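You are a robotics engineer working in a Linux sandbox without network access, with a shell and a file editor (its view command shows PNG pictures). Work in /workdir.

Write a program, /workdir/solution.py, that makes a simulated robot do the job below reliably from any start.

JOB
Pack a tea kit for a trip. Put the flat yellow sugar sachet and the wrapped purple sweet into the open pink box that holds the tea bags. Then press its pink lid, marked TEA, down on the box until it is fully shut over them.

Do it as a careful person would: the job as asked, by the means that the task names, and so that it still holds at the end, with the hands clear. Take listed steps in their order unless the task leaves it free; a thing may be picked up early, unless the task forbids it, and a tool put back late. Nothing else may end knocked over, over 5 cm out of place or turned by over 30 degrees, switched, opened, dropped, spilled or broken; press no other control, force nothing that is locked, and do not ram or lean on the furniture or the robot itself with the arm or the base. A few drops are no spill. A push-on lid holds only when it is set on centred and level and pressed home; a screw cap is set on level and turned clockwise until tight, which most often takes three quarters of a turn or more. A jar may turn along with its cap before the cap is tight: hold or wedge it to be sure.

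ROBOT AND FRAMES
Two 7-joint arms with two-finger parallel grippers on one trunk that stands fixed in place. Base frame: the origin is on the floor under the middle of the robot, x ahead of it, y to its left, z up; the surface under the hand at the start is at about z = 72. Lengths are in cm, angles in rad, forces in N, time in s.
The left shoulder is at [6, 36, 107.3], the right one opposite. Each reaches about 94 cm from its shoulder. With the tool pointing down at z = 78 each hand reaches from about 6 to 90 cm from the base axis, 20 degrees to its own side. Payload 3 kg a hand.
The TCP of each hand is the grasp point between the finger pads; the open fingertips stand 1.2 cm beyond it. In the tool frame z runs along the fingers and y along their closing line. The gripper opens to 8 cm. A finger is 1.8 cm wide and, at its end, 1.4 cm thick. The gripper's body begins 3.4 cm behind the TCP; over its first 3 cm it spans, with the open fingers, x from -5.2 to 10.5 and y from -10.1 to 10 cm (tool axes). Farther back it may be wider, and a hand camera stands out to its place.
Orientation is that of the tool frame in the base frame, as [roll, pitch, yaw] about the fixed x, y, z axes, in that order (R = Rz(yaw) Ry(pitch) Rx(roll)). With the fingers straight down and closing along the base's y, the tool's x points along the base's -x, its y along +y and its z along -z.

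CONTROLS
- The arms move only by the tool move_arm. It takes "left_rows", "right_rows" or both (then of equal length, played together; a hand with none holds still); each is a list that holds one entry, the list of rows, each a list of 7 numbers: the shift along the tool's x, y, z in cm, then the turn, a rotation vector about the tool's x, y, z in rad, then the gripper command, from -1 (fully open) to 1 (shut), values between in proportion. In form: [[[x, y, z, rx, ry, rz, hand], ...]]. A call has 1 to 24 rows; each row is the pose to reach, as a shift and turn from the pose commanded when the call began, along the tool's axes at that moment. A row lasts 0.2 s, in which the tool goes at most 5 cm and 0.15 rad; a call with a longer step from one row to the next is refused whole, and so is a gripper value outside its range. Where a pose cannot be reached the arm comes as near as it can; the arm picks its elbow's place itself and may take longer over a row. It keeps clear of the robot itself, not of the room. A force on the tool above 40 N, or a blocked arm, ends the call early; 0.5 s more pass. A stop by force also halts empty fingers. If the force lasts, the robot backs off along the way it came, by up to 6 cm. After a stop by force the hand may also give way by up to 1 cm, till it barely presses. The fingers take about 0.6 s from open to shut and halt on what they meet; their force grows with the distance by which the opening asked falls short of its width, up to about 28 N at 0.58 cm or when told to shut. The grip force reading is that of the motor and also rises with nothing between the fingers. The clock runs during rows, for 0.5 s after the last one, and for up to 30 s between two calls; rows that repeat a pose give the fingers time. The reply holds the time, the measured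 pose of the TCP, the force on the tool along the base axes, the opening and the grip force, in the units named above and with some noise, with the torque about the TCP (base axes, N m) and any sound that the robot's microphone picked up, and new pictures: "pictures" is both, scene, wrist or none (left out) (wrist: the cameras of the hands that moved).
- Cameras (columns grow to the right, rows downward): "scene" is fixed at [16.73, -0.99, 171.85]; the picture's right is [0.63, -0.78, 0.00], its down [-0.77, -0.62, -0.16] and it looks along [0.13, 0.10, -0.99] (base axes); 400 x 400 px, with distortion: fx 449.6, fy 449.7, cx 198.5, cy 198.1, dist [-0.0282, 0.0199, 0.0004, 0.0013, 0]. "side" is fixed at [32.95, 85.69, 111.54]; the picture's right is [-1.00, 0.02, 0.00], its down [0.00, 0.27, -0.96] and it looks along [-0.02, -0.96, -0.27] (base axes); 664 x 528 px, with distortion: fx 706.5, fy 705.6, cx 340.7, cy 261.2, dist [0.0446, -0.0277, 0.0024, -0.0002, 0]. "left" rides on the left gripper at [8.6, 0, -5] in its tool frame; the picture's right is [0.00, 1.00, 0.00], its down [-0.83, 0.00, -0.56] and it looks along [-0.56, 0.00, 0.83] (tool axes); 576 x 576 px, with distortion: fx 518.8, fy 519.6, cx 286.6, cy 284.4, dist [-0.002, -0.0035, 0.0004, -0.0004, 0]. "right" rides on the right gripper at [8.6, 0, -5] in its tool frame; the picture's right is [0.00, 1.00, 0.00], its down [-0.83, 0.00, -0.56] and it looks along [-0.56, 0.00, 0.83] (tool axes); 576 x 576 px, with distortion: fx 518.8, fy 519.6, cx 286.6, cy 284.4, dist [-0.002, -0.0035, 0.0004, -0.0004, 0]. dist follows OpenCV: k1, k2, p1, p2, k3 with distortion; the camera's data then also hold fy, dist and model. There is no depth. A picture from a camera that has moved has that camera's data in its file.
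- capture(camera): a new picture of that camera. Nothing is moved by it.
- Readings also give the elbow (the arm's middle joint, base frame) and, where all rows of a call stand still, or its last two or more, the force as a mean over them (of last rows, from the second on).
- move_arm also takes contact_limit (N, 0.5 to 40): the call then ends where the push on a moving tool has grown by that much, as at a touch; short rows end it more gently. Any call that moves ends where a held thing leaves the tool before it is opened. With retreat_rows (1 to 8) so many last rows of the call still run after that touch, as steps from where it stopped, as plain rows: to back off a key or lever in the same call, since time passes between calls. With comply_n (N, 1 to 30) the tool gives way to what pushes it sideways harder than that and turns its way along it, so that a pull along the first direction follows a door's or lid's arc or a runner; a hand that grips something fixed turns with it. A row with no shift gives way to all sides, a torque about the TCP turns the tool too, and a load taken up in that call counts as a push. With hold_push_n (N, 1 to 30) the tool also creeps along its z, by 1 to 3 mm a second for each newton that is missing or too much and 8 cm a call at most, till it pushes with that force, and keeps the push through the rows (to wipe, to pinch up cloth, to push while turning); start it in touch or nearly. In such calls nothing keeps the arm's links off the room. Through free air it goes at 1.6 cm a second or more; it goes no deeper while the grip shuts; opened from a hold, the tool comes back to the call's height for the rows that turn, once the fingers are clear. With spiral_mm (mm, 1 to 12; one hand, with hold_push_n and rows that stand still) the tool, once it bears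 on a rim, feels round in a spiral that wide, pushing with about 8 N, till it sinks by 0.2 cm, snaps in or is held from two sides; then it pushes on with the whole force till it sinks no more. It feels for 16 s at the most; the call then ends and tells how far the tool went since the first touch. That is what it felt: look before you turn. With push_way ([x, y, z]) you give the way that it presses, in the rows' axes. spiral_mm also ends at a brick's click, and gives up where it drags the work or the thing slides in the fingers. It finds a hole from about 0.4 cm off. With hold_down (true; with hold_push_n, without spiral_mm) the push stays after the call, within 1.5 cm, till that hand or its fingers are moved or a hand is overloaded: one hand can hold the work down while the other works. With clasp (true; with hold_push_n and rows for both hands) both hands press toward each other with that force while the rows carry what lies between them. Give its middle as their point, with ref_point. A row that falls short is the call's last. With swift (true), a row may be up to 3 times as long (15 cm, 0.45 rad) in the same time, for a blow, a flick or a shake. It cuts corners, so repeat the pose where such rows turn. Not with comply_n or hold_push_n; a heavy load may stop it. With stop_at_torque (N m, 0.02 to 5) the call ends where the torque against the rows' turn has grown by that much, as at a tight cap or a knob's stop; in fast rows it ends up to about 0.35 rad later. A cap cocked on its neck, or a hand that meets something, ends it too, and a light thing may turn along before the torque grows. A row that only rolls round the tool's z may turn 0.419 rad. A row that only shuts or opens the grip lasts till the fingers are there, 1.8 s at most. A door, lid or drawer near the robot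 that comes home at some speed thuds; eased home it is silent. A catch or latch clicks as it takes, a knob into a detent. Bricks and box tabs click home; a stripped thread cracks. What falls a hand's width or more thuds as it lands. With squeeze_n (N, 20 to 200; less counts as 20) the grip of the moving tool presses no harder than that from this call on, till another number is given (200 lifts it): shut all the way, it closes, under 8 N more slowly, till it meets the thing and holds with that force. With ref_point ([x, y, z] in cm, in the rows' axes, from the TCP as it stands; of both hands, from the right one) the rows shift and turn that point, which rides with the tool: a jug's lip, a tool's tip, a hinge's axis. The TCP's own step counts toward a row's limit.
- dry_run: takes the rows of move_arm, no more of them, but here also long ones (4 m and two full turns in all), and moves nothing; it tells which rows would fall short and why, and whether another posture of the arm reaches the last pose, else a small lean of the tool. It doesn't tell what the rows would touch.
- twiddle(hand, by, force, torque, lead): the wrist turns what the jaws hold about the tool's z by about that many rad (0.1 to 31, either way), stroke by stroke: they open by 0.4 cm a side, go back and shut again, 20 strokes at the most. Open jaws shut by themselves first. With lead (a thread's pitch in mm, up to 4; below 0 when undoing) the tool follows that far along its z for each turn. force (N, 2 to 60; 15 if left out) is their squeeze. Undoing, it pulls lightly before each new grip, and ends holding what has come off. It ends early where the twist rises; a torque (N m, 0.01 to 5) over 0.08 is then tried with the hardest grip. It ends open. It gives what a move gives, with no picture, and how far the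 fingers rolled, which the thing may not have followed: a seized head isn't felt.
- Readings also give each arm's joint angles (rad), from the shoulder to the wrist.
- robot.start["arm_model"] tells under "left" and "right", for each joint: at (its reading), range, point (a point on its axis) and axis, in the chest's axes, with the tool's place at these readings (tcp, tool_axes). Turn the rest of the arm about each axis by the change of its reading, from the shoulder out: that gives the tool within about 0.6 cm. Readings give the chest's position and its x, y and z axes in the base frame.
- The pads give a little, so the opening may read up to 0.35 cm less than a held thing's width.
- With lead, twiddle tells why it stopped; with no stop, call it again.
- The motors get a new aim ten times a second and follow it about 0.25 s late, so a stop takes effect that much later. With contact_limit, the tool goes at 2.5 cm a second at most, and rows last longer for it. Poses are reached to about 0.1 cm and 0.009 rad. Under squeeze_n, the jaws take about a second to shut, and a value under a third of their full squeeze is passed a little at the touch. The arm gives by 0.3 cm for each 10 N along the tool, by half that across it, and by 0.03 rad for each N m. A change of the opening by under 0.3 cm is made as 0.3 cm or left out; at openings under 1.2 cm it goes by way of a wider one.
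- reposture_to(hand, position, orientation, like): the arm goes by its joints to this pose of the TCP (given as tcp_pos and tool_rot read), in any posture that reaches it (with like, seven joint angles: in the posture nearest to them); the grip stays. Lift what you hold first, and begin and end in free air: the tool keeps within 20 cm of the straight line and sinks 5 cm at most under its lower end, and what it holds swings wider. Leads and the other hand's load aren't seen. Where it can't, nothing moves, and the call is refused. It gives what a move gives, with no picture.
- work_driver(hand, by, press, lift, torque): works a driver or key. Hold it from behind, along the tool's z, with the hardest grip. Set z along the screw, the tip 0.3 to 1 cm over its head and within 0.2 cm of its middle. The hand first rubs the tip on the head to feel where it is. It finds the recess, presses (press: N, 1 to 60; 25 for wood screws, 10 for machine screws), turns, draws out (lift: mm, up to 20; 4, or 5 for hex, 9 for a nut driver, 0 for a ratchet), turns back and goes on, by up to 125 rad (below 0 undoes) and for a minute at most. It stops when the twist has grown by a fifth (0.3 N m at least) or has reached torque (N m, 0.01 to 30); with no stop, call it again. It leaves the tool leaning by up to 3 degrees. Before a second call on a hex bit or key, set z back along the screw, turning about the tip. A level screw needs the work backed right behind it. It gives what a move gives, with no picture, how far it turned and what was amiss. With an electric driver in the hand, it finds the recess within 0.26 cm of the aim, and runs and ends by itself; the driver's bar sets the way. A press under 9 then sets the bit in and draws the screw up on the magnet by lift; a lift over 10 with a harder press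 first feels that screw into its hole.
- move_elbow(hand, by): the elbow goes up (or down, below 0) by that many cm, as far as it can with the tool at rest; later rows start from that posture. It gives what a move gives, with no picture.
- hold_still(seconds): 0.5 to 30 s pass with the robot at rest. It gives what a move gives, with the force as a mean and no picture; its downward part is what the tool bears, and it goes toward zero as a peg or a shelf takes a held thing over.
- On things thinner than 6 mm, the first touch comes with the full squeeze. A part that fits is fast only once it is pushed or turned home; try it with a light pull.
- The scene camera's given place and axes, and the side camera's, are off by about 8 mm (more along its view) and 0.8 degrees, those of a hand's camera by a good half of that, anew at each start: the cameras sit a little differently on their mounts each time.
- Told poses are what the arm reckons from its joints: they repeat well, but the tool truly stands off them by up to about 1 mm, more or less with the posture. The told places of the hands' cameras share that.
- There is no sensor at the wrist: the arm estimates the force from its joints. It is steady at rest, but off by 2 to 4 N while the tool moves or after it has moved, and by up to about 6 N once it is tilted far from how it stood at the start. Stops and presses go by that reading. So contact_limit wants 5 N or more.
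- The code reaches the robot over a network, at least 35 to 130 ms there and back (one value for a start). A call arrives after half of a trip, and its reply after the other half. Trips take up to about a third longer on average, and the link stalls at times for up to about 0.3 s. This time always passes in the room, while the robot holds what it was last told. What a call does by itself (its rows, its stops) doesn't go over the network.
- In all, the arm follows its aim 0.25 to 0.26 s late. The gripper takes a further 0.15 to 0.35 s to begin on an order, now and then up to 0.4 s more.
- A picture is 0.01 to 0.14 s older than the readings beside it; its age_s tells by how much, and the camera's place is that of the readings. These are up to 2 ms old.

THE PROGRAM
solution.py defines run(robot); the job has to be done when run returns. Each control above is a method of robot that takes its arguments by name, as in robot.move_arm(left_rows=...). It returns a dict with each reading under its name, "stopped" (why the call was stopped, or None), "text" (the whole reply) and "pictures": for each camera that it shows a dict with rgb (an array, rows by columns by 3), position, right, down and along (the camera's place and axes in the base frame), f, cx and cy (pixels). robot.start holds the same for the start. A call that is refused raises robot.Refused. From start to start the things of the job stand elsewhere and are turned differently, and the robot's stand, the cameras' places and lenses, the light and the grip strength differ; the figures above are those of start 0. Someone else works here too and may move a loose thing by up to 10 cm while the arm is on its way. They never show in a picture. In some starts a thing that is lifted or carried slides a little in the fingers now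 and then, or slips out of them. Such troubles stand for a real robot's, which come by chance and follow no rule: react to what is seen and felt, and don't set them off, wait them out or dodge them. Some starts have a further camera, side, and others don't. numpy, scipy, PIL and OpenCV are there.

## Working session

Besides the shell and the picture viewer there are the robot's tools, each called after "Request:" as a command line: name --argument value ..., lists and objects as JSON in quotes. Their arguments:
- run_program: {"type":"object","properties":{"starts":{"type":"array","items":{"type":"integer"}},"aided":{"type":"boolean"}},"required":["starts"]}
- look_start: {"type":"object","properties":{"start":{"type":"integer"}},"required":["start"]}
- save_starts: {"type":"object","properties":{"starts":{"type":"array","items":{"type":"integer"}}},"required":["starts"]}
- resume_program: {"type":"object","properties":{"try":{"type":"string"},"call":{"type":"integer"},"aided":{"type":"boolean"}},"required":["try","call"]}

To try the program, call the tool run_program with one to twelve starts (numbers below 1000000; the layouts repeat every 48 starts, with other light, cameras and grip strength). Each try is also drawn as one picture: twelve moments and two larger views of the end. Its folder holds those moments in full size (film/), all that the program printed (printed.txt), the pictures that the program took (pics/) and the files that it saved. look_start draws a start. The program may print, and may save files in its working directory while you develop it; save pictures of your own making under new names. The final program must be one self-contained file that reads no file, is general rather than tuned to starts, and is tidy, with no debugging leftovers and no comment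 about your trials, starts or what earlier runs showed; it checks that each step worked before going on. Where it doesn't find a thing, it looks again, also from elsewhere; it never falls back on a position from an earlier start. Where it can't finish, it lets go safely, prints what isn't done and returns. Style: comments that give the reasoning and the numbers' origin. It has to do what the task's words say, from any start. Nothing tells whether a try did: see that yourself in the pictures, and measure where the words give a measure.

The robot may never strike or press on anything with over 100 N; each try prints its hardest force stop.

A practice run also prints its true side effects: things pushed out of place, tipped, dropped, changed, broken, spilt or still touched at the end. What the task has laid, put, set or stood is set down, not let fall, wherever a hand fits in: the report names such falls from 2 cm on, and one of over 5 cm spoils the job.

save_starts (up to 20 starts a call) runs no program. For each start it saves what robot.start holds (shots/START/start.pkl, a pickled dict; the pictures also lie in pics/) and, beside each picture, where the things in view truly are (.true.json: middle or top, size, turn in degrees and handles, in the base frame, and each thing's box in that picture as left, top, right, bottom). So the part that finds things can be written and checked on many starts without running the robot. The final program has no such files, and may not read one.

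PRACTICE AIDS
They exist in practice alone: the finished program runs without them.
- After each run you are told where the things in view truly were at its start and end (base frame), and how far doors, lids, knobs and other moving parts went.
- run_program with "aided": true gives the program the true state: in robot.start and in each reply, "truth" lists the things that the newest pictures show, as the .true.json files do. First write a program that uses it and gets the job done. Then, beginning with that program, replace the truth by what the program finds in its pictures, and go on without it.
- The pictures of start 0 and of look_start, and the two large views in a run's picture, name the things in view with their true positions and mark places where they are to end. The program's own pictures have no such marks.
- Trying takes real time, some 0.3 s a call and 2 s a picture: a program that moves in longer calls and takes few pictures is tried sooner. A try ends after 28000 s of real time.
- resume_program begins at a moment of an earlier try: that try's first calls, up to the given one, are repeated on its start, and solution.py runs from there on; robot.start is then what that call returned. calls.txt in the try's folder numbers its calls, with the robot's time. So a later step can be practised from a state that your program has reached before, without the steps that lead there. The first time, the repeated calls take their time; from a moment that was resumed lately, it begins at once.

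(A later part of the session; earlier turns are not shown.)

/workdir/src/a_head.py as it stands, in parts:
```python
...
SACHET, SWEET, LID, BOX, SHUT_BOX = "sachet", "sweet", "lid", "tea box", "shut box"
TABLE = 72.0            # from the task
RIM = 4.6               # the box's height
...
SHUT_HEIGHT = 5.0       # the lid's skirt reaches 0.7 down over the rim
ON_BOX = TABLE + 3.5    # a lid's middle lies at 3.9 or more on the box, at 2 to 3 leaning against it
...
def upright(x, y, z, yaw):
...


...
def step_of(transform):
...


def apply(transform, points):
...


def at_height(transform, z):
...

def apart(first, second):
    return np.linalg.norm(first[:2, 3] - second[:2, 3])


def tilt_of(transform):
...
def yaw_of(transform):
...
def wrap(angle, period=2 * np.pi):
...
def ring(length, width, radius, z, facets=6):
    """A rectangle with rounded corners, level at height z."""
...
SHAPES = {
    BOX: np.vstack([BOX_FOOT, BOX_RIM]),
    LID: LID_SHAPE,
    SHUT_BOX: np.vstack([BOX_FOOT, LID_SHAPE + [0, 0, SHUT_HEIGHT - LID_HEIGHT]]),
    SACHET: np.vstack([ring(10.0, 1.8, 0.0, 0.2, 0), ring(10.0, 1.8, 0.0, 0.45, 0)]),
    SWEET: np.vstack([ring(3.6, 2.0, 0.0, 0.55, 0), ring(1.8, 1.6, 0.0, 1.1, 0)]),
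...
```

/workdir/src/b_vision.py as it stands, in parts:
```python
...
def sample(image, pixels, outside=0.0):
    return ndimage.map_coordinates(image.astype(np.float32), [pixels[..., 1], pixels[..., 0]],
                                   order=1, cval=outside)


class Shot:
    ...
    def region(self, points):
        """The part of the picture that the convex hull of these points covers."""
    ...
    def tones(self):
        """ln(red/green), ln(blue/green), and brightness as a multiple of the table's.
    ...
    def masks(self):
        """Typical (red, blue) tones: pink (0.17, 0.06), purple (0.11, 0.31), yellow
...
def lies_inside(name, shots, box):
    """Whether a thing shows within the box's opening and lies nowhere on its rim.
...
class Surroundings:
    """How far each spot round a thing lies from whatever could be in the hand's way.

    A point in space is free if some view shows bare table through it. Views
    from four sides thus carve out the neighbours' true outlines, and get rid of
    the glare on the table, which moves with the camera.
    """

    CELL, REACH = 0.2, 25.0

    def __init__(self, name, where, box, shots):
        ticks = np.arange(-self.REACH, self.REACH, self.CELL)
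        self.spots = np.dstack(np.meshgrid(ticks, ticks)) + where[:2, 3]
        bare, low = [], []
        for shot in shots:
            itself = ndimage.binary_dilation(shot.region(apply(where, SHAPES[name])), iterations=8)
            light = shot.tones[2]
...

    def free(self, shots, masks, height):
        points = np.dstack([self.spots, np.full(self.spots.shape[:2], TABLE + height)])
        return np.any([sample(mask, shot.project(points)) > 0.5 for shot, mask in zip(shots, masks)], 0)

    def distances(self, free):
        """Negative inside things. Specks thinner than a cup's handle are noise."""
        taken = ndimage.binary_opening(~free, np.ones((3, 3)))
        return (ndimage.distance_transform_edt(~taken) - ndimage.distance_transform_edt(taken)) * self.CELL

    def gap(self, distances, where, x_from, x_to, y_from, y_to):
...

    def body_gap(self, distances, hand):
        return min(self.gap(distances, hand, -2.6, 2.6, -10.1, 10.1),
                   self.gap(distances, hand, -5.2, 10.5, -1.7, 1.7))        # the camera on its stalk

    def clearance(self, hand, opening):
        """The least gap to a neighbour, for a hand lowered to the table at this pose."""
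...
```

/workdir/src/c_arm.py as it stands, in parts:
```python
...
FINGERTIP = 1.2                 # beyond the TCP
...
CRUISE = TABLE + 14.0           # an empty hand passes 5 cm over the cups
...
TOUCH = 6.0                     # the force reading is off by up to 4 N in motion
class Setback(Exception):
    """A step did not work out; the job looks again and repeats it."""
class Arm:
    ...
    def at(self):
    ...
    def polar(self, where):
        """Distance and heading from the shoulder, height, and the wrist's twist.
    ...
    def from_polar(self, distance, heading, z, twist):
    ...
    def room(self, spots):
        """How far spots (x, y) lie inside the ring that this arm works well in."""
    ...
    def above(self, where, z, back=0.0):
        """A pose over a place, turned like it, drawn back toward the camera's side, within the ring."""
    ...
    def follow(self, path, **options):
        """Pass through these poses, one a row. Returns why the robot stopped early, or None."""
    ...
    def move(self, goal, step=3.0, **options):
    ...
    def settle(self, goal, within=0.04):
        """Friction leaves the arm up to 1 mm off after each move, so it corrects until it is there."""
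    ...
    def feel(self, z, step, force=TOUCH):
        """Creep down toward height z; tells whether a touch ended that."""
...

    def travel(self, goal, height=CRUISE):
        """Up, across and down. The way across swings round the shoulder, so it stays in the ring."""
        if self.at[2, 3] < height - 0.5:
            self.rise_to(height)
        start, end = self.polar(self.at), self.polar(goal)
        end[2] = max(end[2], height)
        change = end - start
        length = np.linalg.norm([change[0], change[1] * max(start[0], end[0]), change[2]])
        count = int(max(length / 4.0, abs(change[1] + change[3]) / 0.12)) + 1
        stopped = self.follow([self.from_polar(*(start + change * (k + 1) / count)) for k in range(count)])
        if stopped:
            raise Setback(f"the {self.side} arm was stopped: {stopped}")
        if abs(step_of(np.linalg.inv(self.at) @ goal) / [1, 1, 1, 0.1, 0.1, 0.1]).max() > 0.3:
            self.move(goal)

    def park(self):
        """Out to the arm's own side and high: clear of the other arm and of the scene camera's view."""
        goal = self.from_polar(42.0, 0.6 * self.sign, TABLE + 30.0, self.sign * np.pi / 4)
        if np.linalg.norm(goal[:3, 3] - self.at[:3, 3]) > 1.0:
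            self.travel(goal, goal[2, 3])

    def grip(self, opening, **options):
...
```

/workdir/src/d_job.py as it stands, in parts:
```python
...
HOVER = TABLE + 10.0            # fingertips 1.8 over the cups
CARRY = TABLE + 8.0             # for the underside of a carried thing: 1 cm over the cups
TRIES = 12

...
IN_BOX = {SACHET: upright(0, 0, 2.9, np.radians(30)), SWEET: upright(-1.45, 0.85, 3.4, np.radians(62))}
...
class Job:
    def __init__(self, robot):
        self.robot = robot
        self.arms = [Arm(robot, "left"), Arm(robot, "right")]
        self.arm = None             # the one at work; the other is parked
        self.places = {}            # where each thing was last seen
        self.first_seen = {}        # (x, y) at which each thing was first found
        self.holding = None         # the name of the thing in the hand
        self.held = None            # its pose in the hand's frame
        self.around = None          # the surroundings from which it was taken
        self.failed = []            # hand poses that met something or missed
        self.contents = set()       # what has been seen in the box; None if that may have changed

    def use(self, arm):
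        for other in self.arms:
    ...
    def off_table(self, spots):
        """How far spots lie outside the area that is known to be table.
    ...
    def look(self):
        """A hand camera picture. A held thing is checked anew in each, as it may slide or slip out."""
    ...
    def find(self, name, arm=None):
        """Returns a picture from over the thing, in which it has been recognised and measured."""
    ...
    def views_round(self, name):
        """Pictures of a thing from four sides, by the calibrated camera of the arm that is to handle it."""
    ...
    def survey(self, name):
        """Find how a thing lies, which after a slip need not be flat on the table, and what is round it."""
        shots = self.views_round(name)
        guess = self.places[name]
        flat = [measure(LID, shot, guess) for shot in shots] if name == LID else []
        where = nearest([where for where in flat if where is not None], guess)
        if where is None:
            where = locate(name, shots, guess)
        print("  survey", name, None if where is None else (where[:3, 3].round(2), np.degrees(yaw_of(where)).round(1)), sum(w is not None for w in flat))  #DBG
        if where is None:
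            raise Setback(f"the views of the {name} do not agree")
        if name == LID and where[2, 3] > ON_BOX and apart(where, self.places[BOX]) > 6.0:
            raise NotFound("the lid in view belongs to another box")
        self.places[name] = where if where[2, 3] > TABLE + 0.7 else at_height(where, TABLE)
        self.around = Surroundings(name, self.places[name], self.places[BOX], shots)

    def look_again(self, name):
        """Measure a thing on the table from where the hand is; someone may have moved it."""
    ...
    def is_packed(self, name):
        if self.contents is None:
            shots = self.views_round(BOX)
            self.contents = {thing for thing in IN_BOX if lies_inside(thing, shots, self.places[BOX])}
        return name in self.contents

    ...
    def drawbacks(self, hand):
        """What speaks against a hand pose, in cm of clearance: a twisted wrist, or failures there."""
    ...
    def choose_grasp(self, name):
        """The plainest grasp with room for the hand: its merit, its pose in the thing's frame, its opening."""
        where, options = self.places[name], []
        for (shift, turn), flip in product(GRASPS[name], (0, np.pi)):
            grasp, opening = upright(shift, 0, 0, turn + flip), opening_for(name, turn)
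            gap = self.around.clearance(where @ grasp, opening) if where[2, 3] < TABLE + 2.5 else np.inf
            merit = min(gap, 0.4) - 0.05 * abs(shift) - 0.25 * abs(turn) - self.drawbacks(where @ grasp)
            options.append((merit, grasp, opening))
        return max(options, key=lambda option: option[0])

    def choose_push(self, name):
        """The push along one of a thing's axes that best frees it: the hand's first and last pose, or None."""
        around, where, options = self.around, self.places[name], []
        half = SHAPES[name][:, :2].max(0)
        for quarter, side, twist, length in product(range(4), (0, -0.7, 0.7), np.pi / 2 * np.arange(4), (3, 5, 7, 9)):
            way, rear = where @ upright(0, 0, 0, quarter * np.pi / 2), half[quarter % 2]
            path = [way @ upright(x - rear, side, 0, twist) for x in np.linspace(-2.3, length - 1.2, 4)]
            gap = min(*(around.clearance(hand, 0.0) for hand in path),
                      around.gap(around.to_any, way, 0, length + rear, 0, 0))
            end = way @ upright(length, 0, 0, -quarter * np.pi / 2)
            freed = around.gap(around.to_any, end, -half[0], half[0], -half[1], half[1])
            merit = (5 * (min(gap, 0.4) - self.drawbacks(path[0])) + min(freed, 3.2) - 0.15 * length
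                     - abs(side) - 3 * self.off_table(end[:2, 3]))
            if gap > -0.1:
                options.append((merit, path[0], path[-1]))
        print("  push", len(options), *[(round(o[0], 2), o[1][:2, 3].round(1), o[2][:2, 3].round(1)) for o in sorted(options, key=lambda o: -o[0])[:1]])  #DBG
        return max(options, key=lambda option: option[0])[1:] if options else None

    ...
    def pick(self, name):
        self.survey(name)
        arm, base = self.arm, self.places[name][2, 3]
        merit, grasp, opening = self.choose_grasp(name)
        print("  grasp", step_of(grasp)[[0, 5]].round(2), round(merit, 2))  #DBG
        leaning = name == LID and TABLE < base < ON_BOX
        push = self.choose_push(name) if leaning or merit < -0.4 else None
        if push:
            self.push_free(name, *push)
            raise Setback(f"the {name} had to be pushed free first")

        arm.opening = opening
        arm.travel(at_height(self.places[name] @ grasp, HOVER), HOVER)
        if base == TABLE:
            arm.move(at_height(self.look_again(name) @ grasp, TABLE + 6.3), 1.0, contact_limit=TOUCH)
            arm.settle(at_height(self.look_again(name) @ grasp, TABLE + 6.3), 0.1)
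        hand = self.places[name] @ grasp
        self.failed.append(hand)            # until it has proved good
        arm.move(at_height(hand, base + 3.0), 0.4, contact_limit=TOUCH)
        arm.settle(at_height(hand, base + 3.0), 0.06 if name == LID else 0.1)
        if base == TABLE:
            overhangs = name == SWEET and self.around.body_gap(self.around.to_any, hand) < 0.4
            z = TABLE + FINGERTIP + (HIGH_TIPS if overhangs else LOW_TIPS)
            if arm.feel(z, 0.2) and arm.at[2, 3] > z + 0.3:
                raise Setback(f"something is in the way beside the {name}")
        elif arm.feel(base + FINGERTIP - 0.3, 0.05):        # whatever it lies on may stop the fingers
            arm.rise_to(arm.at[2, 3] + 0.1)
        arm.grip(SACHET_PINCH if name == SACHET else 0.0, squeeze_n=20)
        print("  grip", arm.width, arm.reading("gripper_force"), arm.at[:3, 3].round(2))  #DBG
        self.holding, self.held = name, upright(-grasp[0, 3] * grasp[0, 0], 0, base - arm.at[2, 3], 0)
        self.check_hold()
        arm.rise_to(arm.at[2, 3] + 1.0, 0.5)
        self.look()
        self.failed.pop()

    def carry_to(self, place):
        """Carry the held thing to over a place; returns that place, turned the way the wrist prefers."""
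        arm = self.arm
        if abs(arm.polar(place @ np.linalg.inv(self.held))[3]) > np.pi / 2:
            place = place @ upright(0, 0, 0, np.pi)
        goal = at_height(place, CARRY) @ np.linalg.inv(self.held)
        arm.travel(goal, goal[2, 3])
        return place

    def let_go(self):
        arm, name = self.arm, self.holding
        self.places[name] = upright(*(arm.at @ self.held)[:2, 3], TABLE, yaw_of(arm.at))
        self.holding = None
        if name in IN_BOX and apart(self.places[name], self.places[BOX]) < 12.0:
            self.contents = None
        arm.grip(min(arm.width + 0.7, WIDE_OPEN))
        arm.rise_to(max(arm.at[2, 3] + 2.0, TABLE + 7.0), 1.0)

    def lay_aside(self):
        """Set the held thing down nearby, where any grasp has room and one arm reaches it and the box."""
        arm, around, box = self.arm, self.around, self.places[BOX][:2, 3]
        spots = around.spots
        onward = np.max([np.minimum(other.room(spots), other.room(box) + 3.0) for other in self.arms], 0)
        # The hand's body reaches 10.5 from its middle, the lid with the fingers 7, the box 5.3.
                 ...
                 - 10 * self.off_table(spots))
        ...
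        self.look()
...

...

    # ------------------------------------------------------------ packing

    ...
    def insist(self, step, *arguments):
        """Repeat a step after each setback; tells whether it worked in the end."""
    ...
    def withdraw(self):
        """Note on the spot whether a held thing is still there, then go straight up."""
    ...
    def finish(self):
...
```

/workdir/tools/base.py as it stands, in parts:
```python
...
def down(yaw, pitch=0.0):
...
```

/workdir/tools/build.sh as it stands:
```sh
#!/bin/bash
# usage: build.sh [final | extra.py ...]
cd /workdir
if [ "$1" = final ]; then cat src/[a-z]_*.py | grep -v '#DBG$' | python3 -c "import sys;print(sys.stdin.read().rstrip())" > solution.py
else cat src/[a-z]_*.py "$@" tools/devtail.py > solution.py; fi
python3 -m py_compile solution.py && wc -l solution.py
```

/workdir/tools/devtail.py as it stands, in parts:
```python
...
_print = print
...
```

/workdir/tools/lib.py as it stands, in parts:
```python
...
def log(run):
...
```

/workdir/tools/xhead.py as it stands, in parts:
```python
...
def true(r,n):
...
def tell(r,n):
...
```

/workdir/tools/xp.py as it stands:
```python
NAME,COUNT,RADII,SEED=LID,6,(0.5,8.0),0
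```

```bash
cd /workdir && python3 - <<'EOF'
p='/workdir/src/c_arm.py'; s=open(p).read()
a=s.index('    def travel('); b=s.index('    def park(')
s=s[:a]+'''    def swing(self, goal, height):
        """The way across to a goal, no lower than height. It goes round the shoulder, so it stays in the ring."""
        start, end = self.polar(self.at), self.polar(goal)
        start[2], end[2] = max(start[2], height), max(end[2], height)
        change = end - start
        length = np.linalg.norm([change[0], change[1] * max(start[0], end[0]), change[2]])
        count = int(max(length / 4.0, abs(change[1] + change[3]) / 0.12)) + 1
        return [self.from_polar(*(start + change * k / count)) for k in range(count + 1)]

    def travel(self, goal, height=CRUISE):
        """Up, across and down."""
        first, *path = self.swing(goal, height)
        if first[2, 3] > self.at[2, 3] + 0.3 or tilt_of(self.at) > 0.03:
            self.move(first)
        stopped = self.follow(path)
        if stopped:
            raise Setback(f"the {self.side} arm was stopped: {stopped}")
        if abs(step_of(np.linalg.inv(self.at) @ goal) / [1, 1, 1, 0.1, 0.1, 0.1]).max() > 0.3:
            self.move(goal)

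'''+s[b:]
open(p,'w').write(s)

p='/workdir/src/a_head.py'; s=open(p).read()
s=s.replace('''def apart(first''','''def levelled(transform):
    return upright(*transform[:3, 3], yaw_of(transform))


def apart(first''')
open(p,'w').write(s)

p='/workdir/src/b_vision.py'; s=open(p).read()
a=s.index('    CELL, REACH'); b=s.index('    def free(')
s=s[:a]+'''    CELL, REACH = 0.2, 40.0

    def __init__(self, name, where, box, shots, older_shots):
        """Older shots only serve for tall things, which the job does not move."""
        ticks = np.arange(-self.REACH, self.REACH, self.CELL)
        self.spots = np.dstack(np.meshgrid(ticks, ticks)) + where[:2, 3]
        bare, low = [], []
        for shot in shots + older_shots:
            itself = ndimage.binary_dilation(shot.region(apply(where, SHAPES[name])), iterations=8)
            light = shot.tones[2]
            small = shot.pink_solids | shot.masks[SACHET] | shot.masks[SWEET]
            bare.append(itself | ~(small | (light > 2.2) | (shot.rosy & (light > 1.2))))
            low.append(bare[-1] | ndimage.binary_dilation(small | shot.rosy, iterations=3))
        # The thing itself may hide part of the box, so that is added from its known place.
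        beside_box = (abs((self.spots - box[:2, 3]) @ box[:2, :2]) > [4.4, 3.1]).any(-1)
        # Everything bars the fingers, but the hand's body passes over the boxes.
        self.to_any = self.distances(self.free(shots, bare, 0.6) & self.free(shots, bare, RIM - 0.2) & beside_box)
        self.to_tall = self.distances(self.free(shots + older_shots, low, SHUT_HEIGHT + 0.3))

'''+s[b:]
s=s.replace('''    def body_gap(''','''    def room_for(self, name, where):
        length, width = SHAPES[name][:, :2].max(0)
        return self.gap(self.to_any, where, -length, length, -width, width)

    def body_gap(''')
s=s.replace("* self.CELL\n","* np.float32(self.CELL)\n")
s=s.replace('''        return (ndimage.distance_transform_edt(~taken) - ndimage.distance_transform_edt(taken)) * np.float32(self.CELL)
''','''        cells = ndimage.distance_transform_edt(~taken) - ndimage.distance_transform_edt(taken)
        return cells.astype(np.float32) * self.CELL
''')
s=s.replace("map_coordinates(image.astype(np.float32), [pixels[..., 1], pixels[..., 0]],","map_coordinates(np.asarray(image, np.float32), [pixels[..., 1], pixels[..., 0]],")
open(p,'w').write(s)

p='/workdir/src/d_job.py'; s=open(p).read()
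s=s.replace('''CARRY = TABLE + 8.0             # for the underside of a carried thing: 1 cm over the cups
''','''# The underside of a carried thing passes 1 cm over the cups, or over the box if no cup is near its way.
HIGH_CARRY, LOW_CARRY = TABLE + 8.0, TABLE + RIM + 1.0
''')
s=s.replace('''        self.contents = set()       # what has been seen in the box; None if that may have changed
''','''        self.contents = set()       # what has been seen in the box; None if that may have changed
        self.box_views = []         # the pictures in which it was seen
''')
s=s.replace("self.places[BOX], shots)\n\n    def look_again","self.places[BOX], shots, self.box_views)\n\n    def look_again")
s=s.replace('''            shots = self.views_round(BOX)
            self.contents = {thing for thing in IN_BOX if lies_inside(thing, shots, self.places[BOX])}''','''            self.box_views = self.views_round(BOX)
            self.contents = {thing for thing in IN_BOX if lies_inside(thing, self.box_views, self.places[BOX])}''')
s=s.replace("(3, 5, 7, 9)):","(3, 5, 7, 9, 11)):")
s=s.replace('''            freed = around.gap(around.to_any, end, -half[0], half[0], -half[1], half[1])
            merit = (5 * (min(gap, 0.4) - self.drawbacks(path[0])) + min(freed, 3.2) - 0.15 * length
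                     - abs(side) - 3 * self.off_table(end[:2, 3]))
''','''            freed = around.room_for(name, end)          # the fingers need 3
            merit = (5 * (min(gap, 0.4) - self.drawbacks(path[0])) + 4 * min(freed, 0.5) + min(freed, 3.2)
                     - 0.15 * length - abs(side) - 3 * self.off_table(end[:2, 3]))
''')
s=s.replace("if where[2, 3] < TABLE + 2.5 else np.inf","if where[2, 3] < above_all else np.inf")
s=s.replace('''        where, options = self.places[name], []
        for (shift, turn), flip''','''        where, options = self.places[name], []
        above_all = ON_BOX if name == LID else TABLE + 2.5       # on or in the box, the fingers feel their way
        for (shift, turn), flip''')
s=s.replace('''        leaning = name == LID and TABLE < base < ON_BOX
        push = self.choose_push(name) if leaning or merit < -0.4 else None
''','''        leaning = name == LID and TABLE < base < ON_BOX
        push = self.choose_push(name) if merit < (0.15 if leaning else -0.4) else None
''')
s=s.replace('''        arm.move(at_height(hand, base + 3.0), 0.4, contact_limit=TOUCH)
        arm.settle(at_height(hand, base + 3.0), 0.06 if name == LID else 0.1)
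''','''        arm.move(at_height(hand, base + 3.0 + 1.5 * leaning), 0.4, contact_limit=TOUCH)
        arm.settle(at_height(hand, base + 3.0 + 1.5 * leaning), 0.06 if name == LID else 0.1)
''')
s=s.replace('''        elif arm.feel(base + FINGERTIP - 0.3, 0.05):        # whatever it lies on may stop the fingers
''','''        elif arm.feel(base + FINGERTIP - (1.0 if leaning else 0.3), 0.05):      # what it lies on may stop the fingers
''')
a=s.index('    def carry_to('); b=s.index('    def let_go(')
s=s[:a]+'''    def hand_for(self, place):
        """The level hand pose that has the held thing over a place, with its lowest point at that height."""
        lowest = apply(self.held, SHAPES[self.holding] * [1, 1, 0])[:, 2].min()
        return at_height(place @ np.linalg.inv(levelled(self.held)), place[2, 3] - lowest)

    def carry_to(self, place):
        """Carry the held thing to over a place; returns that place, turned the way the wrist prefers."""
        arm, around = self.arm, self.around
        if abs(arm.polar(self.hand_for(place))[3]) > np.pi / 2:
            place = place @ upright(0, 0, 0, np.pi)
        goal = self.hand_for(at_height(place, LOW_CARRY))
        # The lid and the fingers on it reach 5.7 from its middle.
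        gap = min(around.gap(around.to_tall, hand @ self.held, 0, 0, 0, 0) for hand in arm.swing(goal, 0))
        print("  carry", round(gap, 1))  #DBG
        if gap < 6.7:
            goal = self.hand_for(at_height(place, HIGH_CARRY))
        arm.travel(goal, goal[2, 3])
        return place

'''+s[b:]
a=s.index('    def lay_aside('); b=s.index('    # ------------------------------------------------------------ packing')
s=s[:a]+'''    def free_place(self):
        """A place near the held thing's last, where any grasp has room and one arm reaches it and the box."""
        arm, around, origin = self.arm, self.around, self.places[self.holding]
        spots, box = around.spots, self.places[BOX][:2, 3]
        onward = np.max([np.minimum(other.room(spots), other.room(box) + 3.0) for other in self.arms], 0)
        # The hand's body reaches 10.5 from its middle, the lid with the fingers 7.
        margin = np.min([around.to_tall - 10.5, around.to_any - 7.0, arm.room(spots), onward], 0)
        merit = (np.minimum(margin, 2.5) - 0.02 * np.linalg.norm(spots - origin[:2, 3], axis=-1)
                 - 10 * self.off_table(spots))
        for spot in spots[::4, ::4].reshape(-1, 2)[np.argsort(-merit[::4, ::4], None)[:1000]]:
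            place = upright(*spot, TABLE, yaw_of(origin))
            if min(around.room_for(self.holding, place), around.clearance(self.hand_for(place), arm.width + 0.7)) > 0.3:
                print("  aside", spot.round(1), merit.max().round(2))  #DBG
                return place
        return at_height(origin, TABLE)

    def lay_aside(self):
        arm = self.arm
        place = self.carry_to(self.free_place())
        self.look()
        if not arm.feel(self.hand_for(place)[2, 3] + 1.0, 0.3):
            arm.feel(self.hand_for(place)[2, 3] + 0.05, 0.05)
        self.let_go()

    def fetch(self, name):
        """End up holding a thing squarely, in a hand that reaches the box."""
        if self.holding:
            self.find(BOX)
        else:
            self.pick(name)
        # What was taken off a slope may hang askew; so does a sweet that is held by its ends.
        base = self.places[name][2, 3]
        askew = {SACHET: base > TABLE, SWEET: self.arm.width > 2.2,
                 LID: TABLE < base < ON_BOX or tilt_of(self.held) > 0.1}[name]
        if askew or abs(self.held[0, 3]) > 1.2 or self.arm.room(self.places[BOX][:2, 3]) < 0:
            self.lay_aside()
            raise Setback(f"the {name} had to be moved to a better place first")

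'''+s[b:]
open(p,'w').write(s)
EOF
cat > tools/x4.py <<'EOF'

def run(robot):
    job=Job(robot); job.find(BOX); job.find(SACHET); job.find(SWEET); job.contents=None; job.is_packed(SACHET)
    rng=np.random.default_rng(int(abs(robot.start['left_tcp_pos'][0]*100))+SEED)
    for k in range(COUNT):
        n0=len(robot.log)
        if k and NAME!=LID and job.is_packed(NAME): print('packed')
        if not job.insist(job.fetch,NAME): print('FAILED',tell(job.arm.reply,NAME)); break
        print(k,'held after',len(robot.log)-n0,'calls; box',np.round(job.places[BOX][:2,3],1))
        a=job.arm; box=job.places[BOX]
        r=rng.uniform(*RADII); 
        while True:
            t=rng.uniform(-np.pi,np.pi); xy=box[:2,3]+r*np.array([np.cos(t),np.sin(t)])
            if np.cos(t)>-0.2 and a.room(xy)>0: break
        yaw=yaw_of(box)+(rng.normal(0,0.1+0.06*r))+(0.52 if NAME==SACHET else 0)
        try:
            job.carry_to(upright(*xy,TABLE,yaw)); w=a.opening; z=a.at[2,3]
            a.grip(min(a.width+1,8)); a.grip(w)
        except Setback as e: print('slip',e)
        job.withdraw(); a.travel(a.above(upright(*xy,72,yaw),95)); a.look(); T,x=true(a.reply,NAME); rel=np.linalg.inv(box)@T
        print('DROP',k,'r %.1f z %.1f'%(r,z),tell(a.reply,NAME),'rel',rel[:2,3].round(1),round(np.degrees(wrap(yaw_of(rel),np.pi))),'call',len(robot.log))
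        if (x.get('tilt') or 0)>80 and NAME==LID: break
    job.finish()
EOF
echo "NAME,COUNT,RADII,SEED=LID,5,(2.0,8.0),0" > tools/xp.py; tools/build.sh tools/xhead.py tools/xp.py tools/x4.py
cat >> tools/devtail.py <<'EOF'
_print2 = print
def print(*a, **k):
    if str(a[0]).startswith('Setback'):
        with open('dbg.txt', 'a') as f: _print(*a, file=f)
        _print('S:', str(a[0])[9:62])
    else: _print2(*a, **k)
EOF
tools/build.sh tools/xhead.py tools/xp.py tools/x4.py
```

```text
1212 solution.py
1218 solution.py
```

Request:
run_program --starts '[0,2,3,4]' --aided true

```text
start 0: the program ran to its end; ended at 544 s after 268 calls; force stops 0; side effects: none; picture: runs/019_start0/film.png
truly, at the start (base frame, cm): yellow sugar sachet middle [40.0, -10.0, 72.3]; pink tea box top [26.7, 1.6, 72.3], turned -101.0 degrees; wrapped sweet middle [53.4, -12.4, 72.5], turned -89.0 degrees; pink tea box middle [26.7, 1.6, 74.3], turned -101.0 degrees; gold-banded cup middle [54.2, 27.8, 75.5], turned 165.0 degrees; gold-banded cup middle [56.6, 17.6, 75.5], turned 175.0 degrees; pink tea box lid middle [39.0, 29.0, 72.5], turned -90.0 degrees; pink sugar box lid middle [61.5, -5.0, 76.5], turned 28.0 degrees; sponge middle [57.0, -28.0, 73.6]; water bottle middle [70.0, -31.0, 82.6], turned -90.0 degrees; pink sugar box middle [61.5, -5.0, 74.3], turned 28.0 degrees; black napkin holder middle [72.5, 11.5, 75.7], turned -140.0 degrees; small paper scrap middle [70.4, 42.7, 72.1], its own corners [[69.9, 43.8, 72.1], [69.9, 41.6, 72.1], [70.9, 41.6, 72.1], [70.9, 43.8, 72.0]], 100% lying open; teaspoon middle [59.0, -41.0, 72.7], turned -1.0 degrees; tea bag middle [26.7, 1.6, 74.4]; kettle base contact middle [81.5, -8.0, 74.6],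 slid to -0.0 (shut 0.0, open 0.4)
truly, at the end (base frame, cm): yellow sugar sachet middle [40.0, -10.0, 72.3]; pink tea box top [25.9, 1.0, 72.3], turned -102.0 degrees; wrapped sweet middle [53.4, -12.4, 72.5], turned -89.0 degrees; pink tea box middle [25.9, 1.0, 74.3], turned -102.0 degrees; teaspoon middle [60.0, -46.0, 72.7], turned 3.0 degrees; teaspoon middle [59.0, -41.0, 72.7], turned -1.0 degrees; gold-banded cup middle [54.2, 27.8, 75.5], turned 165.0 degrees
truly, parts that move: kettle base contact slides from 0 (shut) to 4 (open) mm: -0 at the start, -0 to -0 on the way, -0 at the end
0 held after 19 calls; box [26.7  1.6]
DROP 0 r 5.8 z 79.0 lid [32.2, 0.0, 74.8] yaw -99 tilt 40 [72.0, 77.6] rel [-0.5 -5.7] 2 call 63
S: the lid had to be pushed free first.
S: the lid had to be moved to a better place first.
1 held after 63 calls; box [26.7  1.6]
DROP 1 r 4.5 z 78.9 lid [29.0, 8.5, 74.8] yaw -116 tilt 26 [71.9, 77.8] rel [ 7.2 -0.9] -15 call 137
S: the lid had to be moved to a better place first.
2 held after 64 calls; box [25.9  1.1]
DROP 2 r 7.4 z 78.9 lid [29.7, -5.3, 74.8] yaw -113 tilt 40 [72.0, 77.6] rel [-5.4 -5.1] -11 call 212
S: the lid is not in the fingers.
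3 held after 44 calls; box [25.9  1.1]
DROP 3 r 7.6 z 79.0 lid [30.6, 9.0, 75.0] yaw -96 tilt 152 [71.9, 78.0] rel [ 8.7 -2.9] 6 call 267

start 2: the program ran to its end; ended at 580 s after 298 calls; force stops 0; side effects: none; picture: runs/019_start2/film.png
truly, at the start (base frame, cm): yellow sugar sachet middle [40.0, -10.0, 72.3]; pink tea box top [41.4, 9.0, 72.3], turned -66.0 degrees; wrapped sweet middle [35.4, -21.9, 72.5], turned -34.0 degrees; pink tea box middle [41.4, 9.0, 74.3], turned -66.0 degrees; lid middle [70.0, -31.0, 93.0], turned -90.0 degrees; water bottle middle [70.0, -31.0, 82.6], turned -90.0 degrees; sponge middle [57.0, -28.0, 73.6]; pink sugar box lid middle [61.5, -5.0, 76.5], turned 28.0 degrees; gold-banded cup middle [54.2, 27.8, 75.5], turned 165.0 degrees; teaspoon middle [59.0, -41.0, 72.7], turned -1.0 degrees; pink sugar box middle [61.5, -5.0, 74.3], turned 28.0 degrees; gold-banded cup middle [56.6, 17.6, 75.5], turned 175.0 degrees; black kettle base cord middle [82.4, -29.6, 72.9]; teaspoon middle [60.0, -46.0, 72.7], turned 3.0 degrees; pink tea box lid middle [39.0, 29.0, 72.5], turned -90.0 degrees; kettle base contact middle [81.5, -8.0, 74.6], slid to -0.0 (shut 0.0, open 0.4)
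truly, at the end (base frame, cm): yellow sugar sachet middle [40.0, -10.0, 72.3]; pink tea box top [38.7, 10.0, 72.3], turned -61.0 degrees; wrapped sweet middle [35.4, -21.9, 72.5], turned -34.0 degrees; pink tea box middle [38.7, 10.0, 74.3], turned -61.0 degrees; teaspoon middle [60.0, -46.0, 72.7], turned 3.0 degrees; teaspoon middle [59.0, -41.0, 72.7], turned -1.0 degrees; gold-banded cup middle [54.2, 27.8, 75.5], turned 165.0 degrees
truly, parts that move: kettle base contact slides from 0 (shut) to 4 (open) mm: -0 at the start, -0 to -0 on the way, -0 at the end; socket switch turns from 0 (shut) to 14 (open) degrees: 0 at the start, 0 to 0 on the way, 0 at the end
0 held after 22 calls; box [41.4  9. ]
DROP 0 r 2.2 z 79.1 lid [45.3, 14.0, 74.8] yaw -61 tilt 40 [72.0, 77.6] rel [ 2.9 -5.6] 4 call 66
S: the lid had to be pushed free first.
1 held after 40 calls; box [41.4  9. ]
DROP 1 r 5.7 z 78.8 lid [46.3, 9.7, 74.8] yaw -77 tilt 40 [72.0, 77.6] rel [-1.4 -4.7] -12 call 117
S: the lid had to be pushed free first.
2 held after 36 calls; box [41.4  9. ]
DROP 2 r 6.2 z 79.0 lid [46.6, 7.7, 74.8] yaw -96 tilt 40 [72.0, 77.6] rel [-3.4 -4.2] -31 call 164
S: the lid had to be pushed free first.
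S: the lid had to be pushed free first.
3 held after 75 calls; box [38.5 11.7]
DROP 3 r 5.3 z 79.1 lid [44.1, 12.7, 74.8] yaw -63 tilt 40 [72.0, 77.6] rel [-2.2 -5.3] -6 call 250
S: the lid had to be pushed free first.
4 held after 35 calls; box [38.5 11.7]
DROP 4 r 6.9 z 79.1 lid [38.4, 18.1, 74.8] yaw -26 tilt 40 [72.0, 77.6] rel [ 5.4 -3.4] 31 call 296

start 3: the program ran to its end; ended at 356 s after 170 calls; force stops 0; side effects: none; picture: runs/019_start3/film.png
truly, at the start (base frame, cm): yellow sugar sachet middle [45.0, -15.0, 72.3]; pink tea box top [42.0, 12.4, 72.3], turned 91.0 degrees; wrapped sweet middle [30.5, 1.4, 72.5], turned -33.0 degrees; pink tea box middle [42.0, 12.4, 74.3], turned 91.0 degrees; tea bag middle [42.0, 12.4, 74.4]; gold-banded cup middle [59.2, 22.9, 75.5], turned 165.0 degrees; tea bag middle [42.0, 12.4, 73.6]; tea bag middle [42.0, 12.4, 72.8]; pink sugar box lid middle [66.5, -10.0, 76.5], turned 28.0 degrees; pink tea box lid middle [44.0, 24.0, 72.5], turned -90.0 degrees; small paper scrap middle [75.4, 37.7, 72.1], its own corners [[74.9, 38.8, 72.1], [74.9, 36.6, 72.1], [75.9, 36.6, 72.1], [75.9, 38.8, 72.0]], 100% lying open; pink sugar box middle [66.5, -10.0, 74.3], turned 28.0 degrees; gold-banded cup middle [61.6, 12.6, 75.5], turned 175.0 degrees
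truly, at the end (base frame, cm): yellow sugar sachet middle [45.0, -15.0, 72.3]; pink tea box top [41.9, 12.4, 72.3], turned 91.0 degrees; wrapped sweet middle [30.5, 1.4, 72.5], turned -33.0 degrees; pink tea box middle [41.9, 12.4, 74.3], turned 91.0 degrees; teaspoon middle [65.0, -51.0, 72.7], turned 3.0 degrees; teaspoon middle [64.0, -46.0, 72.7], turned -1.0 degrees; sponge middle [62.0, -33.0, 73.6]
truly, parts that move: kettle base contact slides from 0 (shut) to 4 (open) mm: -0 at the start, -0 to -0 on the way, -0 at the end; kettle lid turns from 0 (shut) to 82 (open) degrees: -0 at the start, -0 to -0 on the way, -0 at the end
0 held after 19 calls; box [42.1 12.3]
DROP 0 r 7.0 z 79.0 lid [49.5, 15.1, 75.0] yaw -131 tilt 28 [71.6, 78.3] rel [ 2.6 -7.5] -42 call 62
S: the lid is not in the fingers.
1 held after 97 calls; box [42.1 12.3]
DROP 1 r 3.9 z 81.5 lid [48.1, 11.7, 74.8] yaw -89 tilt 139 [72.0, 77.6] rel [-0.8 -6. ] 0 call 169

start 4: the program ran to its end; ended at 548 s after 266 calls; force stops 0; side effects: tea box was pushed out of place; picture: runs/019_start4/film.png
truly, at the start (base frame, cm): yellow sugar sachet middle [45.0, -15.0, 72.3]; pink tea box top [49.5, 3.5, 72.3], turned 8.0 degrees; wrapped sweet middle [34.0, 0.6, 72.5], turned -119.0 degrees; pink tea box middle [49.5, 3.5, 74.3], turned 8.0 degrees; pink sugar box lid middle [66.5, -10.0, 76.5], turned 28.0 degrees; sponge middle [62.0, -33.0, 73.6]; gold-banded cup middle [59.2, 22.8, 75.5], turned 165.0 degrees; pink sugar box middle [66.5, -10.0, 74.3], turned 28.0 degrees; water bottle middle [75.0, -36.0, 82.6], turned -90.0 degrees; gold-banded cup middle [61.6, 12.6, 75.5], turned 175.0 degrees; pink tea box lid middle [44.0, 24.0, 72.5], turned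 -90.0 degrees; tea bag middle [49.5, 3.5, 74.4]; tea bag middle [49.5, 3.5, 73.6]; tea bag middle [49.5, 3.5, 72.8]; kettle base contact middle [86.5, -13.0, 74.6], slid to -0.0 (shut 0.0, open 0.4); small paper scrap middle [75.4, 37.7, 72.1], its own corners [[74.9, 38.8, 72.1], [74.9, 36.6, 72.1], [75.9, 36.6, 72.1], [75.9, 38.8, 72.0]], 100% lying open
truly, at the end (base frame, cm): yellow sugar sachet middle [45.0, -15.0, 72.3]; pink tea box top [42.7, 6.2, 72.3], turned 63.0 degrees; wrapped sweet middle [34.0, 0.6, 72.5], turned -119.0 degrees; pink tea box middle [42.7, 6.2, 74.3], turned 63.0 degrees; teaspoon middle [65.0, -51.0, 72.7], turned 3.0 degrees; teaspoon middle [64.0, -46.0, 72.7], turned -1.0 degrees; sponge middle [62.0, -33.0, 73.6]
truly, parts that move: kettle base contact slides from 0 (shut) to 4 (open) mm: -0 at the start, -0 to -0 on the way, -0 at the end
0 held after 19 calls; box [49.4  3.5]
DROP 0 r 7.5 z 79.0 lid [48.8, 12.6, 72.5] yaw -38 tilt 0 [72.0, 73.1] rel [0.6 9.1] -45 call 62
1 held after 19 calls; box [49.4  3.5]
DROP 1 r 4.0 z 79.1 lid [52.3, 10.0, 74.8] yaw -19 tilt 40 [72.0, 77.6] rel [3.7 6.1] -26 call 92
S: the lid had to be pushed free first.
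S: the lid had to be pushed free first.
2 held after 56 calls; box [49.4  3.5]
DROP 2 r 4.2 z 79.1 lid [51.2, -3.0, 72.5] yaw -8 tilt 0 [72.0, 73.1] rel [ 0.9 -6.6] -15 call 159
S: the lid had to be pushed free first.
3 held after 34 calls; box [49.4  3.5]
DROP 3 r 3.4 z 79.0 lid [53.9, 5.7, 75.0] yaw 10 tilt 27 [71.8, 78.1] rel [4.7 1.6] 3 call 204
S: the lid had to be moved to a better place first.
4 held after 49 calls; box [49.4  3.5]
DROP 4 r 2.4 z 79.0 lid [50.5, 7.6, 74.9] yaw 177 tilt 29 [72.0, 77.8] rel [1.6 4. ] -10 call 265
```

```bash
cd /workdir/tools && cat > moved.py <<'EOF'
from lib import *
for d in sorted(glob.glob(f'/workdir/runs/{sys.argv[1]}*')):
    print(d[14:]); prev={}; lid=None
    for i,(t,k,r) in enumerate(pickle.load(open(d+'/log.pkl','rb'))):
        T={x['name']:x for x in r.get('truth',[]) if 'centre' in x}
        for n,x in T.items():
            if n in('pink tea box lid','tea bag','yellow sugar sachet','wrapped sweet','gold-banded cup','teaspoon','lid') : continue
            p=np.r_[x['centre'],x.get('yaw',0)/10]
            if n in prev and np.linalg.norm(p-prev[n])>0.45:
                h='left' if 'left_rows' in k else 'right'
                l=T.get('pink tea box lid',{})
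                print(' ',i,'/'.join(t.split('/')[-4:]),r.get(h+'_tcp_pos'),r.get(h+'_grip_width'),n,prev[n].round(1),'->',p.round(1),'| lid',lid and (lid.get('centre'),lid.get('yaw'),lid.get('tilt')),'->',l.get('centre'),l.get('tilt'))
            prev[n]=p
        lid=T.get('pink tea box lid',lid)
EOF
python3 moved.py 019; cd ..; grep -v '^   \|again\|look' runs/019_start4/dbg.txt | cut -c1-150 | tail -32;  grep -v '^   \|again\|look' runs/019_start2/dbg.txt | cut -c1-150 | sed -n 18,42p
```

```text
019_start0
  75 pick/push_free/move/follow [32.67, 0.18, 75.08] 0.0 pink tea box [ 26.7   1.6  74.3 -10.1] -> [ 26.3   0.9  74.3 -10.3] | lid ([32.2, 0.0, 74.8], -99.0, 40) -> [30.7, -6.0, 74.8] 40
  129 run/grip/move/follow [28.97, 5.34, 78.89] 0.0 pink tea box [ 26.3   0.8  74.3 -10.4] -> [ 25.9   1.1  74.3 -10.2] | lid ([30.3, 6.5, 75.3], -128.0, 33) -> [29.0, 8.5, 74.8] 26
019_start2
  81 pick/push_free/move/follow [45.71, 14.0, 75.09] 0.0 pink tea box [41.5  9.1 74.3 -6.7] -> [40.  10.7 74.3 -6.5] | lid ([45.3, 14.0, 74.8], -61.0, 40) -> [42.0, 19.4, 74.8] 40
  82 pick/push_free/move/follow [44.19, 16.57, 75.07] 0.0 pink tea box [40.  10.7 74.3 -6.5] -> [39.7 11.  74.3 -6.2] | lid ([42.0, 19.4, 74.8], -63.0, 40) -> [40.1, 22.2, 72.7] 0
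  129 pick/push_free/move/follow [46.63, 10.06, 75.12] 0.0 pink tea box [39.7 11.  74.3 -6.3] -> [39.8  9.6 74.3 -6.8] | lid ([46.3, 9.7, 74.8], -77.0, 40) -> [47.0, 3.6, 74.8] 40
  176 pick/push_free/move/follow [47.62, 7.32, 75.08] 0.0 pink tea box [39.7  9.3 74.3 -7. ] -> [39.4 10.5 74.3 -6.2] | lid ([46.6, 7.7, 74.8], -96.0, 40) -> [45.1, 13.5, 74.8] 40
  196 pick/push_free/move/follow [43.74, 15.41, 75.09] 0.0 pink tea box [39.4 10.5 74.3 -6.2] -> [38.6 11.6 74.3 -5.9] | lid ([43.2, 15.4, 74.8], -60.0, 40) -> [39.9, 20.6, 74.8] 40
  262 pick/push_free/move/follow [44.37, 13.13, 75.11] 0.0 pink tea box [38.4 11.7 74.3 -5.8] -> [38.7 10.2 74.3 -5.9] | lid ([44.1, 12.7, 74.8], -63.0, 40) -> [46.7, 7.1, 74.8] 40
019_start3
  146 views_round/look/move/follow [49.16, 54.89, 95.0] 6.45 paper napkin [73.6 79.9 72.4  0. ] -> [73.  80.7 72.4  0. ] | lid ([51.9, 55.8, 72.5], -72.0, 180) -> [51.9, 55.8, 72.5] 180
  148 views_round/look/move/follow [52.9, 52.89, 95.03] 6.45 paper napkin [73.  80.7 72.4  0. ] -> [73.6 79.9 72.4  0. ] | lid ([51.9, 55.8, 72.5], -72.0, 180) -> [51.9, 55.8, 72.5] 180
019_start4
  124 pick/push_free/move/follow [55.35, 8.31, 75.09] 0.0 pink tea box [49.7  3.4 74.3  0.6] -> [48.4  3.8 74.3  1.5] | lid ([55.2, 8.7, 74.8], -19.0, 40) -> [49.9, 12.2, 74.8] 40
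  125 pick/push_free/move/follow [50.52, 9.84, 75.16] 0.0 pink tea box [48.4  3.8 74.3  1.5] -> [45.7  4.2 74.3  3. ] | lid ([49.9, 12.2, 74.8], -38.0, 40) -> [46.0, 14.8, 72.5] 0
  225 lay_aside/carry_to/travel/follow [36.98, 14.88, 77.89] 7.41 pink tea box [45.8  4.4 74.3  3.2] -> [42.7  6.2 74.3  6.3] | lid ([53.9, 5.8, 78.2], 11.0, 27) -> [35.3, 14.6, 78.3] 27
  survey lid (array([55.31,  9.02, 74.2 ]), 161.2) 0
  grasp [-2.8  0. ] -0.56
  push 28 (1.46, array([62.,  6.]), array([50.6,  9.9]))
Setback: the lid had to be pushed free first.
  survey lid (array([46.01, 14.8 , 72.  ]), 150.3) 4
  grasp [0. 0.] 0.38
  grip 7.35 18.0 [46.05 14.7  73.35]
2 held after 56 calls; box [49.4  3.5]
  carry 9.6
DROP 2 r 4.2 z 79.1 lid [51.2, -3.0, 72.5] yaw -8 tilt 0 [72.0, 73.1] rel [ 0.9 -6.6] -15 call 159
  survey lid (array([51.22, -2.99, 72.  ]), 172.0) 4
  grasp [-2.8  0. ] -0.73
  push 64 (1.36, array([44., -2.]), array([50. , -2.8]))
Setback: the lid had to be pushed free first.
  survey lid (array([56.4, -3.7, 72. ]), 172.1) 4
  grasp [0. 0.] 0.37
  grip 7.35 18.1 [56.5  -3.72 73.4 ]
3 held after 34 calls; box [49.4  3.5]
  carry 9.2
DROP 3 r 3.4 z 79.0 lid [53.9, 5.7, 75.0] yaw 10 tilt 27 [71.8, 78.1] rel [4.7 1.6] 3 call 204
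  survey lid (array([54.01,  5.85, 74.4 ]), -170.3) 0
  grasp [-1.5  0. ] 0.3
  grip 7.41 18.1 [55.48  6.18 74.63]
  aside [35.6 14.6] 2.1
  carry 7.5
Setback: the lid had to be moved to a better place first.
  survey lid (array([34.97, 14.45, 72.  ]), -168.1) 4
  grasp [0.   3.14] 0.37
  grip 7.35 18.0 [34.97 14.43 73.38]
4 held after 49 calls; box [49.4  3.5]
  carry 10.3
DROP 4 r 2.4 z 79.0 lid [50.5, 7.6, 74.9] yaw 177 tilt 29 [72.0, 77.8] rel [1.6 4. ] -10 call 265
DROP 1 r 5.7 z 78.8 lid [46.3, 9.7, 74.8] yaw -77 tilt 40 [72.0, 77.6] rel [-1.4 -4.7] -12 call 117
  survey lid (array([46.67,  9.78, 74.2 ]), 103.3) 0
  grasp [-2.8  0. ] -2.44
  push 30 (4.13, array([45. , 16.9]), array([47.8,  5.1]))
Setback: the lid had to be pushed free first.
  survey lid (array([47.72,  1.22, 72.  ]), 84.0) 4
  grasp [0. 0.] 0.4
  grip 7.34 18.6 [47.68  1.22 73.4 ]
2 held after 36 calls; box [41.4  9. ]
  carry 10.0
DROP 2 r 6.2 z 79.0 lid [46.6, 7.7, 74.8] yaw -96 tilt 40 [72.0, 77.6] rel [-3.4 -4.2] -31 call 164
  survey lid (array([46.96,  7.66, 74.2 ]), 84.6) 0
  grasp [-2.8  0. ] -2.35
  push 23 (1.05, array([47. ,  0.3]), array([47.9, 10.3]))
Setback: the lid had to be pushed free first.
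  survey lid (array([43.56, 15.58, 74.2 ]), 120.2) 0
  grasp [2.8 0. ] -0.74
  push 48 (4.62, array([47.2,  9.2]), array([42.2, 18. ]))
Setback: the lid had to be pushed free first.
  calib right [-0.419  0.917  0.024  0.613 -0.366 -0.322 -0.001  0.013 -0.02 ] [0.96 0.85 0.92 1.  ]
  mount right [9.12252, -0.54929, 5.19037, 1.89835, -1.85646, -0.57455]
  survey lid (array([38.17, 23.06, 72.  ]), 135.4) 3
  grasp [0.   3.14] 0.39
  grip 7.34 19.6 [38.14 23.17 73.38]
3 held after 75 calls; box [38.5 11.7]
```

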